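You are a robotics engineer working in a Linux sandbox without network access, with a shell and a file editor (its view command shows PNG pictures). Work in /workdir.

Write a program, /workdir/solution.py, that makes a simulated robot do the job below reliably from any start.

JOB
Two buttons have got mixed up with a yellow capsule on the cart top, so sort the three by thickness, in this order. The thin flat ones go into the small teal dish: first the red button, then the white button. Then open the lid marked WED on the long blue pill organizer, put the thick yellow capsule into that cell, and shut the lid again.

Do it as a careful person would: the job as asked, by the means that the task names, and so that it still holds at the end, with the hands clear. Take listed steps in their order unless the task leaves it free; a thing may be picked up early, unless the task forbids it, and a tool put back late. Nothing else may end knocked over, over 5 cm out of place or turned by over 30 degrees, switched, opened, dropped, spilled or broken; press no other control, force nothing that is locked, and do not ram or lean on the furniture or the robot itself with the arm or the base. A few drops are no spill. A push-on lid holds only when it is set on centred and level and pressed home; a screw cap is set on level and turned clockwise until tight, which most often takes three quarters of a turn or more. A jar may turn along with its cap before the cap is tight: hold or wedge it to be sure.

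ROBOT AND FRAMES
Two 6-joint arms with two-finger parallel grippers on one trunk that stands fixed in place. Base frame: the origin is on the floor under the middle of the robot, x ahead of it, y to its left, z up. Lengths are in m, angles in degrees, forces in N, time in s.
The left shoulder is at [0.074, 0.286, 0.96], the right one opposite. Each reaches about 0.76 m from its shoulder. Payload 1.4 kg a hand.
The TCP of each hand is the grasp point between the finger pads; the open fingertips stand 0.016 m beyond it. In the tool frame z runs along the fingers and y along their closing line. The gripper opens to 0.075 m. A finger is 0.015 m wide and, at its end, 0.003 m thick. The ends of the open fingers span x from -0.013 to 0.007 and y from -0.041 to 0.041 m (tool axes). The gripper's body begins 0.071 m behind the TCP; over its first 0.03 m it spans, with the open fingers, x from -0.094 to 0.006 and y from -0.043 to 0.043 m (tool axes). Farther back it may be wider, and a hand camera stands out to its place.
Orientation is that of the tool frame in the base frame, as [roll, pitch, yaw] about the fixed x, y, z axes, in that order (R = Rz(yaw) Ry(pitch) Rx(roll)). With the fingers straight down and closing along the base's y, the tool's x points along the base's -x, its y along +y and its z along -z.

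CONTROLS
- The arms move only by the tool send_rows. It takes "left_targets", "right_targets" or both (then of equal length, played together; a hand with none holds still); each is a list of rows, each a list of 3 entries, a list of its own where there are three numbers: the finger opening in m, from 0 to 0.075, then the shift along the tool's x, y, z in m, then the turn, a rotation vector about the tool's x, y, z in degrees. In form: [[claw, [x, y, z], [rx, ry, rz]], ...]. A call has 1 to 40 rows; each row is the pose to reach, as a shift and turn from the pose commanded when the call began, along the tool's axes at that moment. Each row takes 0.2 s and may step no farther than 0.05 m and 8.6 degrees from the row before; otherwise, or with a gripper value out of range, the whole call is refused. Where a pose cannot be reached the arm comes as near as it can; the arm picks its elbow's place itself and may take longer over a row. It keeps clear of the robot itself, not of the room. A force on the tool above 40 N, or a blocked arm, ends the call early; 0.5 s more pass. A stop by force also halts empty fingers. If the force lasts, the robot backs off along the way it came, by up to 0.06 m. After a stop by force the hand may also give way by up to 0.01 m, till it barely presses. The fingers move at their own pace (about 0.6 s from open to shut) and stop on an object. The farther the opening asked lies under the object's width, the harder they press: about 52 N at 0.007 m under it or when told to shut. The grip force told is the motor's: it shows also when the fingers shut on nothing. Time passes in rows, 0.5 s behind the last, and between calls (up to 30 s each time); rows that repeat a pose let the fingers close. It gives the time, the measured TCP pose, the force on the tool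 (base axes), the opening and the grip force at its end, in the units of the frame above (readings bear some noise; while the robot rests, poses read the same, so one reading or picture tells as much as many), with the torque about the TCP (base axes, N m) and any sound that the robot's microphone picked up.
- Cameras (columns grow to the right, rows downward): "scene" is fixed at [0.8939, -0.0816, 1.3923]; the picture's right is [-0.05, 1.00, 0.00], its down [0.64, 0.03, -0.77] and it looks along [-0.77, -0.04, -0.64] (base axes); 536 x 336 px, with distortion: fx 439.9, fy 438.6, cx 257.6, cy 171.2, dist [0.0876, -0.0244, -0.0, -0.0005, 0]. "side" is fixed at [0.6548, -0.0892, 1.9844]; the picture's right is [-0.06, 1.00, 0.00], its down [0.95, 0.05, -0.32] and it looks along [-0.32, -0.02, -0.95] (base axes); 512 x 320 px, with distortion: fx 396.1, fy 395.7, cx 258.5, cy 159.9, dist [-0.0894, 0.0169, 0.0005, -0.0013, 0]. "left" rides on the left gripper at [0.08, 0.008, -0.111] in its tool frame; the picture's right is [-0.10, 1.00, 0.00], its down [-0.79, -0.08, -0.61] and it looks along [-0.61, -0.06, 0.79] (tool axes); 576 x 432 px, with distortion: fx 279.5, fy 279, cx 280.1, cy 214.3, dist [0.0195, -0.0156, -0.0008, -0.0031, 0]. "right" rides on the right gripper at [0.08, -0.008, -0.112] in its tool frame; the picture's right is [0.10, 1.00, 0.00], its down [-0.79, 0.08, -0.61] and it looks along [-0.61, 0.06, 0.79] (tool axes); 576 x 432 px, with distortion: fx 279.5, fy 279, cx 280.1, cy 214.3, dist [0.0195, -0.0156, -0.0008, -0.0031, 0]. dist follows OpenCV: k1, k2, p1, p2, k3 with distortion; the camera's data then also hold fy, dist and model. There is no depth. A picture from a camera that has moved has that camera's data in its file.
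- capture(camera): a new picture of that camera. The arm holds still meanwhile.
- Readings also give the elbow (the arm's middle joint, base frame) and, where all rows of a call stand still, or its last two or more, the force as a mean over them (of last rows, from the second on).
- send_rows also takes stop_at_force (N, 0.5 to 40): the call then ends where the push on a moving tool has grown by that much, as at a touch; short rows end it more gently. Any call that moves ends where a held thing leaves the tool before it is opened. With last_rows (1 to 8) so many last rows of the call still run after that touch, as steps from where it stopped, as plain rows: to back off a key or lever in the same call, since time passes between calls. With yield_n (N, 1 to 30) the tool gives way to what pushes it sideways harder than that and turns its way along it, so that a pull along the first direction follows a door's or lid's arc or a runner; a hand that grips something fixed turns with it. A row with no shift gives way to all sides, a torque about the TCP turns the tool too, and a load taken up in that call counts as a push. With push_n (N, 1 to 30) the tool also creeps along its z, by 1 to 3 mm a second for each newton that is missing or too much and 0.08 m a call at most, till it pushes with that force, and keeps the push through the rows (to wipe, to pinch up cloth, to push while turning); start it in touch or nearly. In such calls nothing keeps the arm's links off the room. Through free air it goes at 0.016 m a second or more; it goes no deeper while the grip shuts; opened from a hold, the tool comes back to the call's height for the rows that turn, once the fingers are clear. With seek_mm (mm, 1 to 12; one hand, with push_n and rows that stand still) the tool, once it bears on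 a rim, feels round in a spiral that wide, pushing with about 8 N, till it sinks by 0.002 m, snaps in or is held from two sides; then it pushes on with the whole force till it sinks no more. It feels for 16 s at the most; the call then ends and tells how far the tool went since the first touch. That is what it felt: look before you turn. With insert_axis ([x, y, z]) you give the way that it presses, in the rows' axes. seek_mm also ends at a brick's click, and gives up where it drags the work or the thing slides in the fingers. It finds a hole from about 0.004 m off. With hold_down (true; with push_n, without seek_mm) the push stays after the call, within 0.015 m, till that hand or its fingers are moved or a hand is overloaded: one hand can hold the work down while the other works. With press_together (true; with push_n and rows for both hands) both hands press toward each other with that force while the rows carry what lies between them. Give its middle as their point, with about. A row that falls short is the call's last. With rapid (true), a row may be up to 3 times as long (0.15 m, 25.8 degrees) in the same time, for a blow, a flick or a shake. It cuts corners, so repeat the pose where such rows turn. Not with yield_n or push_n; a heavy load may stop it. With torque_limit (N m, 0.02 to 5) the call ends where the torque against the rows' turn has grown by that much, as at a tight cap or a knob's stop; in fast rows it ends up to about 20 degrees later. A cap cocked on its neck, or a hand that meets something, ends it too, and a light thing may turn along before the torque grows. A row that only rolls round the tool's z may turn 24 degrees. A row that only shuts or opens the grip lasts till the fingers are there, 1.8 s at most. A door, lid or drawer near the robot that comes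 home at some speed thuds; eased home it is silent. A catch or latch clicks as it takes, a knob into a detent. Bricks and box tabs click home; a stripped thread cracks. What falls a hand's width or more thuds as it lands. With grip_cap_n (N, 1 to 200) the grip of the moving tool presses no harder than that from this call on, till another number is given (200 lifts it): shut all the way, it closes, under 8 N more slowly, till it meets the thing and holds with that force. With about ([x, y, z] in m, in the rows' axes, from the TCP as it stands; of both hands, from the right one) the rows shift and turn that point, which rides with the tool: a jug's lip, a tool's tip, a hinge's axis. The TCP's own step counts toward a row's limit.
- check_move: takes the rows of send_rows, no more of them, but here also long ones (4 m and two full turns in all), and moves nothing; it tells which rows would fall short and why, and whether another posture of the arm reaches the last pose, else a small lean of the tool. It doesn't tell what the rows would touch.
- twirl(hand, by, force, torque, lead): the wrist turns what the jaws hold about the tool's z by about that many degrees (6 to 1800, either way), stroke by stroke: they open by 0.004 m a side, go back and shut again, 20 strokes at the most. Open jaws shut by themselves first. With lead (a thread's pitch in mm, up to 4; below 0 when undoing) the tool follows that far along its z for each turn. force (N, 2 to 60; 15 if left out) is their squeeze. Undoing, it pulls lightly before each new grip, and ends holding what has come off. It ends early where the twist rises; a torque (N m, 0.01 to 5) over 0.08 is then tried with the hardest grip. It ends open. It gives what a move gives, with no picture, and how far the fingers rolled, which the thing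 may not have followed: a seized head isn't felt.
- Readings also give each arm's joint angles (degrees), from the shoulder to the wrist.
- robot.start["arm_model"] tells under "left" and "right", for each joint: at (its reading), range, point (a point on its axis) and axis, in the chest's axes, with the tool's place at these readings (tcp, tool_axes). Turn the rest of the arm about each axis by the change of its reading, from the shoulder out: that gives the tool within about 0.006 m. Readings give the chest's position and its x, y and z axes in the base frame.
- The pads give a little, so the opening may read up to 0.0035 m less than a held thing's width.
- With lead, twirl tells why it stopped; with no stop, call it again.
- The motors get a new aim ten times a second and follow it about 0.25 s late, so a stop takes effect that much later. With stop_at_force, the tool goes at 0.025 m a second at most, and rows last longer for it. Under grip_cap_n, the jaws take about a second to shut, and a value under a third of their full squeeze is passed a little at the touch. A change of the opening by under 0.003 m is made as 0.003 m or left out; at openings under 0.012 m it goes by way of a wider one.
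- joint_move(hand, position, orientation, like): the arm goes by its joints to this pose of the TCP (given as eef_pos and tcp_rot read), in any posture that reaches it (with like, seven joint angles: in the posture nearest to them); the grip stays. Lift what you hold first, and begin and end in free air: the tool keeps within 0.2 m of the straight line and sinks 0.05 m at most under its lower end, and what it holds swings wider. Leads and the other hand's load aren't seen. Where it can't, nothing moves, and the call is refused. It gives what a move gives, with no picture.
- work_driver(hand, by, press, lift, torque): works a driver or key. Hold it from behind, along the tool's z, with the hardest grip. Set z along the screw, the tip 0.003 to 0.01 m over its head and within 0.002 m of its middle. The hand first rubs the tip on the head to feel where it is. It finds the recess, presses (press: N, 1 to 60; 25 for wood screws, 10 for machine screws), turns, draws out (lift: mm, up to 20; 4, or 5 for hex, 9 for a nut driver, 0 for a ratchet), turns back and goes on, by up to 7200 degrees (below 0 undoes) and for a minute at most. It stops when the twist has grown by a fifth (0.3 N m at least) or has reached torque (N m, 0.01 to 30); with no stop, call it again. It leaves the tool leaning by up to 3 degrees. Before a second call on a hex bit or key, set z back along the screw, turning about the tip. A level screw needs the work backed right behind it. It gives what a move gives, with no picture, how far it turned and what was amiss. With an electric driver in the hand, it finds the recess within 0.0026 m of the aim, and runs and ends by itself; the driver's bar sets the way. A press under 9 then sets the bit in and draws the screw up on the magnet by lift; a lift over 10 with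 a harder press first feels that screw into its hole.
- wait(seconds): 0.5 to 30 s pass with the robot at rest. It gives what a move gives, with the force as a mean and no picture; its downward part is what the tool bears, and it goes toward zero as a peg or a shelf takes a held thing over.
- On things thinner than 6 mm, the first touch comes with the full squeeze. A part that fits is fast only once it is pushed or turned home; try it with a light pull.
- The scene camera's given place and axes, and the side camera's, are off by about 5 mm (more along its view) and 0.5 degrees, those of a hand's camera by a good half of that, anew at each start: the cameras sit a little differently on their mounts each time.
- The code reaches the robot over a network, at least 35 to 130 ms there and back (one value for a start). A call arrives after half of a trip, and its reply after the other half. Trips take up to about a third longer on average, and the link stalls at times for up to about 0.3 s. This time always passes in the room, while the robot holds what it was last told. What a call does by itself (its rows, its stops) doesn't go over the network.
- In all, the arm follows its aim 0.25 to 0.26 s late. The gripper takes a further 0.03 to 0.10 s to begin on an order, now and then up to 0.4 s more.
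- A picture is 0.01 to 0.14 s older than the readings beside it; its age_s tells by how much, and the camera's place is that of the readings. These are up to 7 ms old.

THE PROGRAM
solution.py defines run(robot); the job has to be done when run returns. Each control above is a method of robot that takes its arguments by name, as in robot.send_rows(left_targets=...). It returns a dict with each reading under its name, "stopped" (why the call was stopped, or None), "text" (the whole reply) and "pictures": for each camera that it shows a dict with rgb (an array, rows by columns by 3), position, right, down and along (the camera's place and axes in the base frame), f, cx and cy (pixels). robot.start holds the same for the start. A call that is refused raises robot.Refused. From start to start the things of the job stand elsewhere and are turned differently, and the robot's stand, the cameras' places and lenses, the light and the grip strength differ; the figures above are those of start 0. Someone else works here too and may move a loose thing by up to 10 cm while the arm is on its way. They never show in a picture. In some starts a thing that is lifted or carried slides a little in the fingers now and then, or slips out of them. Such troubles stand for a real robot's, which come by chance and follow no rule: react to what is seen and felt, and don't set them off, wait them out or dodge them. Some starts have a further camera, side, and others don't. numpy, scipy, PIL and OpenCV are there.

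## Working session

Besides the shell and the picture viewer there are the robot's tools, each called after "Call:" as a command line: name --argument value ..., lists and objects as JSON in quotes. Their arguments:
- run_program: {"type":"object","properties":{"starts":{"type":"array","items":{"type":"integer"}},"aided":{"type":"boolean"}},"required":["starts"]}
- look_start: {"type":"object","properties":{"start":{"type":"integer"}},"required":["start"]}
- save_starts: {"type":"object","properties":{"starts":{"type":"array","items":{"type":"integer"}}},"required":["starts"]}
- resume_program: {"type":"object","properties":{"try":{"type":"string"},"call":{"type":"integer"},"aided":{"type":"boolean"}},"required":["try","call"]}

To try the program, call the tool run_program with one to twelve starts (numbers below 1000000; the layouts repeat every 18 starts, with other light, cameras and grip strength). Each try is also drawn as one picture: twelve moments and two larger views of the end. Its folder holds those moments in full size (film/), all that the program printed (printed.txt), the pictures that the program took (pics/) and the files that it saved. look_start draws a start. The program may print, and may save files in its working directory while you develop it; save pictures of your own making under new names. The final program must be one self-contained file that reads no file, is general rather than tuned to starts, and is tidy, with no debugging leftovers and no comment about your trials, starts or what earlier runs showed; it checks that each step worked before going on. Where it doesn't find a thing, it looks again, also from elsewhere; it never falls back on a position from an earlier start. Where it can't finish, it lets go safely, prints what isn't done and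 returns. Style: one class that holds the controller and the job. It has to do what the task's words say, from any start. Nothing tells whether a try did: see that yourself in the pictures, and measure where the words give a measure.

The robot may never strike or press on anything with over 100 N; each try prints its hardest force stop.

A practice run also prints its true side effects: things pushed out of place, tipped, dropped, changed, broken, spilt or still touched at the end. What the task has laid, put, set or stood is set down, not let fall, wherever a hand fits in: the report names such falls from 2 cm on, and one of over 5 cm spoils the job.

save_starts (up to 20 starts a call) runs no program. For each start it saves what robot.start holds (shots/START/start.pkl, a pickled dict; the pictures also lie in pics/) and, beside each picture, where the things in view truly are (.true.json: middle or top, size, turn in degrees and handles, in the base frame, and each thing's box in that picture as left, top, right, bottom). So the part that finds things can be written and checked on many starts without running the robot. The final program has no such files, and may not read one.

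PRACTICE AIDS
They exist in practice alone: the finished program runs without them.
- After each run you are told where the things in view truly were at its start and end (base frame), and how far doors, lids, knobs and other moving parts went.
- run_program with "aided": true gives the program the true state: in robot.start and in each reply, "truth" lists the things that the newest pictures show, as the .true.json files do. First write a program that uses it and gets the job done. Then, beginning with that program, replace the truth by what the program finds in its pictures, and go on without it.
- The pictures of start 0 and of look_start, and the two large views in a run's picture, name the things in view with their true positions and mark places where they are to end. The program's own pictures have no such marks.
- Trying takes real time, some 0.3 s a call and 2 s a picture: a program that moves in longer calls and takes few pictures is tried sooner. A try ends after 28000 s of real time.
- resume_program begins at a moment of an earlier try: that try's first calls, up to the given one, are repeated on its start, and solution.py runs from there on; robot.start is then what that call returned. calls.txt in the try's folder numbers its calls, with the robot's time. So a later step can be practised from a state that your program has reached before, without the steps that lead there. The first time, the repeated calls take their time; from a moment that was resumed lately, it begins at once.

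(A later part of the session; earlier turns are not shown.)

```bash
cd /workdir && cat src/c_motion.py src/dev.py exp/e5.py
```

```text
    # ---- Moving ----

    def forward(self, hand, angles):
        """The tool's pose as it would be read at these joint angles, and its Jacobian."""
        arm = self.arms[hand]
        spin, shift, points, axes = np.eye(3), np.zeros(3), [], []
        for point, axis, change in zip(arm.points, arm.axes, angles - arm.angles):
            points.append(spin @ point + shift)
            axes.append(spin @ axis)
            step = from_vector(axis * change)
            shift, spin = shift + spin @ (point - step @ point), spin @ step
        position = spin @ arm.tcp + shift
        return position, spin @ arm.tool, np.c_[np.cross(axes, position - np.array(points)), axes].T

    def inverse(self, hand, pose, angles):
        """Joint angles within the limits that come nearest to a pose, its position first."""
        low, high = (self.arms[hand].limits + [1.5, -1.5]).T
        weight = np.repeat([1.0, 0.1], 3)
        for _ in range(40):
            position, tool, jacobian = self.forward(hand, angles)
            miss = weight * np.r_[pose[0] - position, cv2.Rodrigues(pose[1] @ tool.T)[0].ravel()]
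            jacobian = weight[:, None] * jacobian
            for _ in range(2):
                step = np.degrees(np.linalg.solve(jacobian.T @ jacobian + 1e-5 * np.eye(6), jacobian.T @ miss))
                jacobian = jacobian * ~((angles <= low) & (step < 0) | (angles >= high) & (step > 0))
            angles = np.clip(angles + step / max(1.0, np.abs(step).max() / 15), low, high)
            if np.abs(step).max() < 0.005:
                break
        return angles

    def joint_angles(self, hand):
        angles = np.array(self.reading[hand + "_joint angles"])[self.arms[hand].joints]
        return self.inverse(hand, self.read_pose(hand), angles)

    def pose(self, hand):
        """Where the tool truly is, as far as the pictures have told."""
        position, tool = self.read_pose(hand)
        return position + self.error[hand][:3] / 1000, from_vector(self.error[hand][3:]) @ tool

    def as_read(self, hand, pose):
        return pose[0] - self.error[hand][:3] / 1000, from_vector(-self.error[hand][3:]) @ pose[1]

    def send(self, hand, aims, **options):
        """Command a hand through these poses. Tells whether it went all the way."""
        arm = self.arms[hand]
        for first in range(0, len(aims), 40):
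            batch, (position, tool) = aims[first:first + 40], arm.aim
            rows = [[arm.gap, (tool.T @ (p - position)).tolist(), to_vector(tool.T @ r).tolist()] for p, r in batch]
            reply = self.robot.send_rows(**{hand + "_targets": rows}, **options)
            self.reading.update(reply)
            if reply["stopped"] or "out of reach" in reply["text"]:
                arm.aim = self.read_pose(hand)
                return False
            arm.aim = batch[-1]
        return True

    def glide(self, hand, poses, speed=0.1, touching=False):
        """Move along straight lines through true poses. Each joint is led by as much as it
        trails in its direction, which is learnt anew from every move through free air."""
        arm = self.arms[hand]
        angles, here, aims = self.joint_angles(hand), self.read_pose(hand), [arm.aim]
        for goal in (self.as_read(hand, pose) for pose in poses):
            for pose in between(here, goal, 0.2 * speed, 6.0):
                before, angles = angles, self.inverse(hand, pose, angles)
                arm.rising = np.where(np.abs(angles - before) > 0.1, angles > before, arm.rising)
                led = np.clip(angles + np.choose(arm.rising, arm.lead), *(arm.limits + [0.5, -0.5]).T)
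                aims += between(aims[-1], self.forward(hand, led)[:2], 0.045, 8.0)
            here = goal
        if not self.send(hand, aims[1:] + aims[-1:] * 3):
            return False
        if not touching:
            lead = np.clip(led - self.joint_angles(hand), -4, 4)
            arm.lead[arm.rising, np.arange(6)] = lead
            arm.lead[1 - arm.rising, np.arange(6)] = np.where(
                arm.rising, np.minimum(arm.lead[0], lead), np.maximum(arm.lead[1], lead))
        return True

    def settle(self, hand, pose, within=0.0008, speed=0.05):
        """Bring the tool onto a true pose in free air."""
        for _ in range(4):
            if not self.glide(hand, [pose], speed):
                return False
            if np.linalg.norm(self.pose(hand)[0] - pose[0]) < within:
                return True
        return np.linalg.norm(self.pose(hand)[0] - pose[0]) < within + 0.003

    def grip(self, hand, gap, force=20.0):
        arm = self.arms[hand]
        arm.gap = gap
        self.send(hand, [arm.aim] * 3, grip_cap_n=force)

    def look(self, camera, names=SMALL):
        view = self.make_view(camera, self.robot.capture(camera=camera)["pictures"][camera])
        if camera in HANDS and not self.arms[camera].calibrated:
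            self.calibrate_camera(view)
            view.position, view.axes = self.camera_pose(view, view.error)
        return self.measure(view, names)

    def on_organizer(self, point):
        """A point of the organizer's frame in the room."""
        x, y, yaw = self.things[ORGANIZER]
        return turn("z", yaw) @ point + [x, y, self.top]

    def bear(self, hand, force):
        """Press on what the tool touches, by leading each soft joint as this force needs."""
        arm = self.arms[hand]
        angles = self.joint_angles(hand)
        torque = self.forward(hand, angles)[2][:3].T @ force
        led = angles + np.choose(torque > 0, arm.lead) * np.tanh(np.abs(torque) / 0.2) + torque / JOINT_STIFFNESS
        pose = self.forward(hand, np.clip(led, *(arm.limits + [0.5, -0.5]).T))[:2]
        return self.send(hand, between(arm.aim, pose, 0.004, 2.0) + [pose])

import pickle, time
np.set_printoptions(precision=1, suppress=True, linewidth=200)
KEY = {RED: 'button', WHITE: 'button', CAPSULE: 'capsule', DISH: 'dish', ORGANIZER: 'organizer'}
def rays_px(v,r): return cv2.projectPoints(np.c_[r,np.ones(len(r))],np.zeros(3),np.zeros(3),v.matrix,v.dist)[0].reshape(-1,2)
def overlay(c,v,sc=2,gamma=0.7,title=''):
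    im=(255*(np.clip(v.rgb,0,255)/255)**gamma).astype(np.uint8)[:,:,::-1]
    im=cv2.resize(im,None,fx=sc,fy=sc,interpolation=cv2.INTER_CUBIC)
    P=lambda px:np.round(((px+.5)*sc-.5)*16).astype(np.int32)
    for n,p in c.things.items():
        for s in c.solids(n,p,c.floor_under(n,p)):
            h=silhouette(s,v.position,v.axes)
            if np.abs(h).max()<3: cv2.polylines(im,[P(rays_px(v,h))],True,(0,255,0) if n in v.found else (255,255,255),1,cv2.LINE_AA,4)
    R=[f.seen[0] for f in v.found.values()]+list(getattr(v,'tipdebug',[0,0,[]])[2])
    if v.camera in HANDS:
        a=c.arms[v.camera]
        for s in finger_solids(c.reading[v.camera+'_finger_gap'],FINGER[:2]):
            cv2.polylines(im,[P(rays_px(v,silhouette(s,a.camera_place,a.camera_axes)))],True,(255,255,0),1,cv2.LINE_AA,4)
    for r in R:
        for p in P(rays_px(v,r)): cv2.circle(im,tuple(map(int,p)),14,(255,0,255),-1,cv2.LINE_AA,4)
    cv2.putText(im,title,(4,40),0,1,(0,255,255),2)
    return im

class Spy:
    def __init__(s, robot):
        s.r, s.start, s.Refused, s.n, s.truth = robot, robot.start, robot.Refused, 0, robot.start.get('truth') or []
        s.keys = set()
    def __getattr__(s, k):
        def f(**kw):
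            s.n += 1
            o = getattr(s.r, k)(**kw)
            s.truth = o.get('truth') or s.truth
            extra = [l for l in o['text'].split('\n') if l and not l.startswith(('left', 'right', 'time_s', 'chest')) or 'reach' in l]
            if k != 'capture' and (extra or o['stopped']): print(f'   #{s.n} |', o['stopped'], extra)
            s.keys |= set(o)
            return o
        return f

class Dev(PillSorter):
    def __init__(self, robot):
        self.shots, self.moves = [], []
        super().__init__(Spy(robot))
    def true(self, key):
        return [t for t in self.robot.truth if t['name'].endswith(key)]
    def state(self):
        o, l = self.true('organizer'), self.true('wednesday lid')
        others = [(t['name'].split()[-2], t['now']) for t in self.true('day lid') if 'wednes' not in t['name'] and abs(t['now']) > 0.5]
        return f"org {[(t['centre'], t['yaw'], t['tilt']) for t in o]} lid {[t['now'] for t in l]} {others or ''}"
    def make_view(self, camera, picture):
        v = super().make_view(camera, picture); v.picture = picture
        return v
    def measure(self, view, *a, **k):
        import copy
        before = copy.deepcopy({k: v for k, v in self.__dict__.items() if k not in ('robot', 'shots', 'reading', 'moves')})
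        before['reading'] = {k: v for k, v in self.reading.items() if k not in ('pictures', 'truth')}
        v = super().measure(view, *a, **k)
        n = self.robot.n
        self.shots.append((n, v.camera, v.picture, before, self.robot.truth, a))
        line = f'#{n} look {v.camera} err {self.error[v.camera]}'
        off = np.zeros(2)
        o = self.true('organizer')
        if o and ORGANIZER in self.things: off = (self.things[ORGANIZER][:2] - o[0]['centre'][:2]) * 1000
        for name in v.found:
            T = self.true(KEY[name]); line += f' {name[:3]}'
            if T:
                t = min(T, key=lambda t: np.hypot(*(self.things[name][:2] - t['centre'][:2])))
                line += f"{(self.things[name][:2] - t['centre'][:2]) * 1000 - off * (name != ORGANIZER)}"
            else: line += f'{self.things[name] * [1000, 1000, 1]}'
        if hasattr(v, 'tipdebug'): line += f' tips {v.tipdebug[0]} {self.arms[v.camera].calibrated}'
        print(line)
        cv2.imwrite(f'o{n:03d}_{v.camera}.jpg', overlay(self, v, title=f'{n} {v.camera}'))
        return v
    def glide(self, hand, poses, *a, **k):
        ok = super().glide(hand, poses, *a, **k)
        p, R = self.pose(hand)
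        print(f"#{self.robot.n} t={self.reading['time_s']} {hand} to {poses[-1][0]*1000} miss {(p-poses[-1][0])*1000} {np.linalg.norm(to_vector(R@poses[-1][1].T)):.1f}deg F {self.reading[hand+'_force']} {'' if ok else 'NOT OK'}")
        return ok
    def send(self, hand, aims, **k):
        ok = super().send(hand, aims, **k)
        q = self.joint_angles(hand); qa = self.inverse(hand, self.arms[hand].aim, q)
        J = self.forward(hand, q)[2]
        self.moves.append((self.robot.n, hand, qa, q, np.array(self.reading[hand+'_joint angles']), np.r_[self.reading[hand+'_force'], self.reading[hand+'_ft_torque']], J, self.arms[hand].rising.copy()))
        return ok
    def grip(self, hand, *a, **k):
        r = super().grip(hand, *a, **k)
        print(f"#{self.robot.n} {hand} grip {a} -> {self.reading[hand+'_finger_gap']} {self.reading[hand+'_grasp_force']}")
        return r
    def dump(self):
        pickle.dump((self.robot.start, self.shots, self.moves), open('shots.pkl', 'wb'))

def run(robot):
    c = Dev(robot)
    try: job(c)
    finally: c.dump()
def job(c):
    S = c.robot.start['pictures']
    for k in range(2): c.measure_top(c.make_view('scene', S['scene']))
    c.measure(c.make_view('scene', S['scene']), ())
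    O = c.on_organizer
    def at(point, R, tip=(0,0,FINGER_END)): return O(np.array(point)) - R @ np.array(tip), R
    def show(tag=''):
        print(c.robot.n,tag, {h: (np.round((c.pose(h)[0]+c.pose(h)[1][:,2]*FINGER_END-O(np.zeros(3)))*1000,1).tolist(), c.reading[h+'_force']) for h in HANDS}, c.reading['left_finger_gap'], c.state())
    c.glide('right', [at((-0.07,-0.12,0.13), hand_axes(10,10))]); c.look('right')
    c.glide('right', [at((-0.0,-0.07,0.07), hand_axes(10,25))]); c.look('right')
    c.glide('right', [at((-0.07,-0.2,0.13), hand_axes(30,20))])
    c.glide('left', [at((-0.07,0.0,0.13), hand_axes(0,10))]); c.look('left')
    c.glide('left', [at((-0.0,0.0,0.07), hand_axes(0,25))]); c.look('left')
    c.glide('left', [at((-0.13,0.07,0.1), hand_axes(-15,60,-90))]); c.look('left')
    # hold
    Rr = hand_axes(80,38)
    c.glide('right', [at((-0.018,-0.06,0.07), Rr)]); c.look('right')
    c.grip('right', 0.0, 20)
    c.settle('right', at((-0.018,-0.04,0.04), Rr)); c.look('right')
    c.settle('right', at((-0.018,-0.04,0.035), Rr))
    c.glide('right', [at((-0.018,-0.04,0.027), Rr)], 0.02, True); show('touch')
    for f in (10,20,25): c.bear('right', -f*UP); show(f'bear {f}')
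    Rl = hand_axes(-12,68,-90); gap=0.02; tip=(0,gap/2,FINGER_END)
    c.grip('left', gap)
    c.settle('left', at((-0.08,0.018,0.04), Rl, tip)); c.look('left')
    c.settle('left', at((-0.046,0.0,0.016), Rl, tip)); c.look('left')
    c.settle('left', at((-0.046,0.0,0.016), Rl, tip))
    c.glide('left', [at((-0.0295,-0.004,0.016), Rl, tip)],0.03); show('under')
    c.grip('left',0.0,8); show('pinch'); c.look('left'); c.look('scene',())
    for f in np.arange(2,20,1.5):
        c.bear('left', f*UP); show(f'lift {f}')
        if c.true('wednesday lid')[0]['now']>3: break
    c.look('left'); c.look('scene',()); show()
```

```bash
cd /workdir && cat runs/009_start0/printed.txt; ls runs/009_start0 runs/009_start0/*; cat tools_sum.py; cat m.py; cat t.py; cat tv.py
```

```text
#0 look scene err [-0.  0.  0. -0. -0.  0.] org[ 15.9 -11.4] dis[-1.7 -0.9]
#1 t=2.9 right to [ 412.4 -158.4  944.5] miss [ 0.7 -1.9 -0.2] 0.4deg F [-4.6, -1.7, -2.0] 
#2 look right err [ 18.7 -14.   -3.8  -1.3   3.3   1.7] org[ 15.3 -10.3] dis[-2.2 -1.8] red[-1.5  1.2] whi[-2.4 -0.3] cap[1.5 0.6]
#3 t=5.9 right to [ 477.8 -108.4  883.3] miss [-1.   1.2  0.3] 0.1deg F [-0.3, -0.3, 1.2] 
#4 look right err [ 16.7 -16.1  -7.9  -2.6   2.8   1.9] org[18.  -7.5] tips [-6.1  0.8  4.6] True
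#5 t=9.2 right to [ 411.  -236.4  943.8] miss [ 0.3  1.  -2.1] 0.3deg F [3.5, 1.7, 1.3] 
#6 t=12.4 left to [415.2 -33.7 944.5] miss [-0.2 -0.8 -6.6] 1.6deg F [2.2, -2.7, 1.0] 
#7 look left err [ 8.8  0.3  1.1  0.3  1.3 -0.1] org[ 15.2 -10. ] dis[-1.8 -2.1] red[-1.1  2.1] whi[-1.5 -1.2] cap[1.9 2.4]
#8 t=15.1 left to [478.4 -37.  883.3] miss [-0.8  1.2 -0.5] 0.5deg F [4.1, -4.2, 0.0] 
#9 look left err [10.7 -1.9 -5.2  0.5  1.5 -0.1] org[12.7 -6.8] tips [ 3.9  3.4 -5. ] True
#10 t=19.7 left to [340.   41.2 906.8] miss [0.1 2.6 0.4] 0.2deg F [2.3, -2.3, -0.7] 
#11 look left err [13.2 -2.5 -4.5  1.1  1.6  0.1] org[10.9 -7.5] cap[5.2 1.2]
#12 t=23.1 right to [ 460.7 -104.1  881.4] miss [-1.   1.3  0.7] 0.7deg F [-4.0, -1.5, 0.4] 
#13 look right err [ 17.4 -18.5  -5.4  -1.6   1.5   1.9] org[15.1 -4. ] red[-4.1 -4.2] cap[ 0.1 -1.9]
#14 right grip (0.0, 20) -> 0.0 9.9
#15 t=30.4 right to [465.1 -80.5 851.4] miss [0.5 0.2 0.2] 0.3deg F [-4.1, -1.8, -0.5] 
#16 look right err [ 18.  -18.2  -6.5  -1.5   1.5   1.9] org[15.4 -4.2] cap[-1.2 -1.7]
#17 t=32.3 right to [465.3 -80.7 846.4] miss [0.4 0.6 0.5] 0.1deg F [0.4, -0.2, 1.8] 
#18 t=33.6 right to [465.3 -80.7 846.4] miss [ 0.6 -0.1 -0.2] 0.3deg F [-2.1, -0.6, 1.8] 
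#19 t=35.2 right to [465.3 -80.7 838.4] miss [2.6 1.7 5. ] 0.6deg F [-1.6, -0.3, 3.4] 
19 touch {'left': ([-129.8, 71.2, 100.8], [1.9, -2.4, -1.1]), 'right': ([-15.6, -38.1, 32.1], [-1.6, -0.3, 3.4])} 0.075 org [([0.471, -0.026, 0.812], -90.0, 0)] lid [-0.0] 
20 bear 10 {'left': ([-129.9, 71.2, 100.7], [2.7, -2.4, 0.1]), 'right': ([-16.2, -39.0, 29.4], [1.4, 0.5, 11.4])} 0.075 org [([0.471, -0.026, 0.812], -90.0, 0)] lid [-0.0] 
21 bear 20 {'left': ([-130.0, 71.4, 101.1], [1.5, -1.6, -0.4]), 'right': ([-18.7, -39.8, 26.1], [-1.5, -1.0, 21.2])} 0.075 org [([0.471, -0.026, 0.812], -90.0, 0)] lid [-0.0] 
22 bear 25 {'left': ([-130.0, 71.4, 101.1], [2.4, -1.6, 0.1]), 'right': ([-22.1, -41.5, 19.5], [-0.9, -2.0, 25.8])} 0.075 org [([0.471, -0.026, 0.812], -90.0, 0)] lid [-0.0] 
#23 left grip (0.02,) -> 0.0199 0.1
#24 t=50.7 left to [394.7 -10.2 854. ] miss [ 0.2 -3.8  7.5] 1.3deg F [-0.4, 0.6, 2.1] 
#25 t=52.1 left to [394.7 -10.2 854. ] miss [-2.  -0.3 -3.3] 0.7deg F [-0.1, -0.1, 0.8] 
#26 t=53.5 left to [394.7 -10.2 854. ] miss [-0.7 -0.2 -0.4] 0.3deg F [0.3, -0.7, 0.3] 
#27 t=54.9 left to [394.7 -10.2 854. ] miss [-0.2  0.3 -0.9] 0.2deg F [-1.3, 1.1, -1.3] 
#28 look left err [14.7 -1.9 -7.2  0.9  1.3 -0.3] org[12.7 -5.8]
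#29 t=57.6 left to [426.8 -29.6 830. ] miss [0.3 1.8 1.1] 0.4deg F [-2.3, 2.0, 3.0] 
#30 t=59.0 left to [426.8 -29.6 830. ] miss [0.8 0.1 0.7] 0.2deg F [-1.5, 1.4, 1.2] 
#31 t=60.4 left to [426.8 -29.6 830. ] miss [-0.4  0.1 -0.8] 0.4deg F [-0.8, 2.1, 0.8] 
#32 t=61.8 left to [426.8 -29.6 830. ] miss [-0.4  0.3 -1.3] 0.4deg F [1.1, -1.9, -0.7] 
#33 look left err [14.4 -4.  -7.   1.2  0.9 -0. ] org[13. -3.]
#34 t=63.7 left to [427.2 -26.3 830. ] miss [0.5 0.1 1.3] 0.3deg F [1.8, -1.0, -3.9] 
#35 t=65.1 left to [427.2 -26.3 830. ] miss [-0.3  0.1  0.4] 0.2deg F [0.5, -0.8, -2.8] 
#36 t=66.9 left to [443.6 -30.4 830. ] miss [-0.2  0.4  0.2] 0.4deg F [-2.1, 1.7, 2.9] 
36 under {'left': ([-26.0, -4.1, 25.5], [-2.1, 1.7, 2.9]), 'right': ([-20.5, -43.5, 19.4], [-1.4, -2.3, 26.2])} 0.0199 org [([0.471, -0.026, 0.812], -90.0, 0)] lid [-0.0] 
#37 left grip (0.0, 8) -> 0.0063 11.0
37 pinch {'left': ([-26.7, -6.8, 26.3], [-3.9, 2.0, 1.6]), 'right': ([-19.5, -43.4, 19.4], [0.1, -1.5, 25.5])} 0.0063 org [([0.472, -0.026, 0.812], -90.0, 0)] lid [0.0] 
#38 look left err [14.1 -4.2 -7.3  1.1  0.9  0.2] org[12.3 -2.8]
#39 look scene err [-1.   1.3 -0.5  0.1  0.1 -0. ] org[14.2 -8.9] dis[-2.  -1.3]
40 lift 2.0 {'left': ([-28.7, -1.1, 27.6], [-1.7, 0.6, -3.0]), 'right': ([-21.6, -37.5, 19.5], [-1.3, -2.9, 25.8])} 0.0063 org [([0.472, -0.026, 0.812], -90.0, 0)] lid [0.1] 
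41 lift 3.5 {'left': ([-28.6, -1.6, 28.1], [-3.4, 1.2, -5.4]), 'right': ([-21.6, -37.5, 19.5], [-1.8, -0.8, 25.6])} 0.0063 org [([0.472, -0.026, 0.812], -90.0, 0)] lid [0.1] 
42 lift 5.0 {'left': ([-28.5, -1.7, 28.6], [-2.5, 1.9, -5.1]), 'right': ([-21.7, -37.5, 19.5], [-1.0, -1.5, 25.2])} 0.0063 org [([0.472, -0.026, 0.812], -90.0, 0)] lid [0.1] 
43 lift 6.5 {'left': ([-28.8, -1.9, 29.1], [-3.0, 2.9, -6.8]), 'right': ([-21.6, -37.5, 19.5], [-1.3, -1.8, 26.2])} 0.0063 org [([0.472, -0.026, 0.812], -90.0, 0)] lid [0.1] 
44 lift 8.0 {'left': ([-28.3, -1.8, 29.7], [-2.4, 3.4, -8.9]), 'right': ([-21.6, -37.5, 19.5], [-0.6, -1.4, 25.4])} 0.0063 org [([0.473, -0.026, 0.812], -90.0, 0)] lid [0.2] 
45 lift 9.5 {'left': ([-28.0, -2.1, 30.1], [-1.6, 1.1, -9.5]), 'right': ([-21.6, -37.5, 19.5], [-1.2, -1.8, 25.7])} 0.0063 org [([0.473, -0.026, 0.812], -90.0, 0)] lid [0.2] 
46 lift 11.0 {'left': ([-27.3, -1.4, 30.5], [-2.1, 1.8, -11.5]), 'right': ([-21.6, -37.5, 19.5], [-1.4, -1.7, 25.5])} 0.0065 org [([0.473, -0.026, 0.812], -90.0, 0)] lid [0.2] 
47 lift 12.5 {'left': ([-15.8, -8.1, 63.7], [-1.4, 0.5, -5.9]), 'right': ([-17.6, -37.5, 20.1], [-1.4, -1.8, 24.9])} 0.0034 org [([0.477, -0.027, 0.812], -91.0, 0)] lid [35.5] 
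#48 look left err [11.6 -4.1 -8.1  4.   0.6  0.9] org[14.6 -8. ]
#49 look scene err [-1.8  1.6 -1.6 -0.   0.  -0.2] org[14.6 -8.7] dis[-1.9 -1. ]
49  {'left': ([-23.5, -6.7, 62.9], [-1.4, 0.5, -5.9]), 'right': ([-23.0, -36.8, 20.1], [-1.4, -1.8, 24.9])} 0.0034 org [([0.477, -0.027, 0.812], -91.0, 1)] lid [45.3] 
runs/009_start0/calls.txt
runs/009_start0/film.png
runs/009_start0/o000_scene.jpg
runs/009_start0/o002_right.jpg
runs/009_start0/o004_right.jpg
runs/009_start0/o007_left.jpg
runs/009_start0/o009_left.jpg
runs/009_start0/o011_left.jpg
runs/009_start0/o013_right.jpg
runs/009_start0/o016_right.jpg
runs/009_start0/o028_left.jpg
runs/009_start0/o033_left.jpg
runs/009_start0/o038_left.jpg
runs/009_start0/o039_scene.jpg
runs/009_start0/o048_left.jpg
runs/009_start0/o049_scene.jpg
runs/009_start0/printed.txt
runs/009_start0/shots.pkl
runs/009_start0/solution.py

runs/009_start0:
calls.txt
film
film.png
o000_scene.jpg
o002_right.jpg
o004_right.jpg
o007_left.jpg
o009_left.jpg
o011_left.jpg
o013_right.jpg
o016_right.jpg
o028_left.jpg
o033_left.jpg
o038_left.jpg
o039_scene.jpg
o048_left.jpg
o049_scene.jpg
pics
printed.txt
shots.pkl
solution.py

runs/009_start0/film:
00_0s.png
01_6s.png
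02_20s.png
03_28s.png
04_34s.png
05_48s.png
06_54s.png
07_65s.png
08_70s.png
09_76s.png
10_84s.png
11_84s.png

runs/009_start0/pics:
000_left.json
000_left.png
000_right.json
000_right.png
000_scene.json
000_scene.png
000_side.json
000_side.png
002_right.json
002_right.png
005_right.json
005_right.png
009_left.json
009_left.png
011_left.json
011_left.png
014_left.json
014_left.png
016_right.json
016_right.png
020_right.json
020_right.png
036_left.json
036_left.png
042_left.json
042_left.png
048_left.json
048_left.png
049_scene.json
049_scene.png
060_left.json
060_left.png
061_scene.json
061_scene.png
import json,glob,pickle,numpy as np
for s in range(18):
    d=pickle.load(open(f'shots/{s}/start.pkl','rb'))
    T={}
    for f in glob.glob(f'shots/{s}/pics/*.true.json'):
        for t in json.load(open(f))['things']:
            T[(t['name'],tuple(t.get('centre',t.get('top'))))]=t
    print('== start',s,'cams',list(d['pictures']),'L',d['left_eef_pos'],d['left_tcp_rot'],'R',d['right_eef_pos'],d['right_tcp_rot'],'chest',d['chest position'], 'scene', d['pictures']['scene']['position'])
    for (n,c),t in sorted(T.items()):
        if 'day' in n and 'wednes' not in n: continue
        print('   ',n,c,t.get('size'),t.get('yaw'),t.get('tilt'),t.get('foot_top_z',''),t.get('handles',''),t.get('pivot',''),t.get('axis',''))
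import sys,cv2,glob,os
from mont import mont
# usage: m.py out cols scale files...
out,cols,sc=sys.argv[1],int(sys.argv[2]),float(sys.argv[3])
ims=[]
for f in sys.argv[4:]:
    crop=None
    if ':' in f: f,c=f.split(':'); crop=list(map(int,c.split(',')))
    im=cv2.imread(f)
    if crop: im=im[crop[1]:crop[3],crop[0]:crop[2]]
    im=cv2.resize(im,None,fx=sc,fy=sc,interpolation=cv2.INTER_CUBIC if sc>1 else cv2.INTER_AREA)
    g=float(os.environ.get('G',1))
    if g!=1: im=(255*(im/255.)**g).astype('uint8')
    cv2.putText(im,os.path.basename(f)[:-4],(4,16),0,0.55,(0,255,255),1)
    ims.append(im)
cv2.imwrite(out,mont(ims,cols))
__name__='x'
exec(open('tv.py').read());exec(open('draw.py').read())
ims=[]
for a in sys.argv[1:]:
    s,cam=a.split(':')
    d=pickle.load(open(f'shots/{s}/start.pkl','rb'))
    c=PillSorter(SimpleNamespace(start=d))
    for k in range(2): c.measure_top(c.make_view('scene',d['pictures']['scene']))
    v=c.measure(c.make_view('scene',d['pictures']['scene']),SMALL)
    if cam!='scene': v=c.measure(c.make_view(cam,d['pictures'][cam]),SMALL)
    for x in v.debug: print(a,x[0],x[1]*[1000,1000,1],np.round(x[2:],2).tolist())
    ims.append(overlay(c,v,1.5,crop=(0,0,576,330) if cam!='scene' else None,title=a))
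cv2.imwrite('view/a.png',mont(ims,2))
import pickle,glob,json,os,sys,time
exec(open('src/a_head.py').read()+open('src/a_init.py').read()+open('src/b_vision.py').read())
np.set_printoptions(precision=1,suppress=True,linewidth=200)
def truth(s):
    T={}
    for f in glob.glob(f'shots/{s}/pics/*.true.json'):
        for t in json.load(open(f))['things']:
            if 'centre' in t: T[(t['name'],tuple(t['centre']))]=t
    return list(T.values())
KEY={RED:'button',WHITE:'button',CAPSULE:'capsule',DISH:'dish',ORGANIZER:'organizer'}
if __name__=='__main__':
  tips=[]
  for s in (list(map(int,sys.argv[1:])) or sorted(map(int,os.listdir('shots')))):
    d=pickle.load(open(f'shots/{s}/start.pkl','rb')); T=truth(s)
    c=PillSorter(SimpleNamespace(start=d)); t0=time.time()
    for k in range(2): c.measure_top(c.make_view('scene',d['pictures']['scene']))
    line=f'{s} top {c.top:.3f}'
    for cam in ['scene','right','left']:
        v=c.make_view(cam,d['pictures'][cam])
        c.measure(v,SMALL)
        if cam!='scene':
            c.calibrate_camera(v)
        line+=f' | {cam[0]}'
        off=0
        for n in [ORGANIZER,DISH,RED,WHITE,CAPSULE]:
            if n not in v.found: line+='   --'; continue
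            t=min([t for t in T if t['name'].endswith(KEY[n])],key=lambda t:np.hypot(*(c.things[n][:2]-t['centre'][:2])))
            e=(c.things[n][:2]-t['centre'][:2])*1000
            line+=f' {np.hypot(*(e-off)):4.1f}'
            if n==ORGANIZER: off=e
            if n==CAPSULE: line+=f'/{(c.things[n][2]-t["yaw"]+90)%180-90:3.0f}'
        if cam!='scene':
            line+=' T' if c.arms[cam].calibrated else ' t'
        if len(sys.argv)>1:
            for x in v.debug: print(cam,x[0],x[1]*[1000,1000,1],np.round(x[2:],2).tolist())
            print(getattr(v,'tipdebug',[0,0])[:2],c.error[cam])
    print(line,f'{time.time()-t0:.1f}s',flush=True)
```

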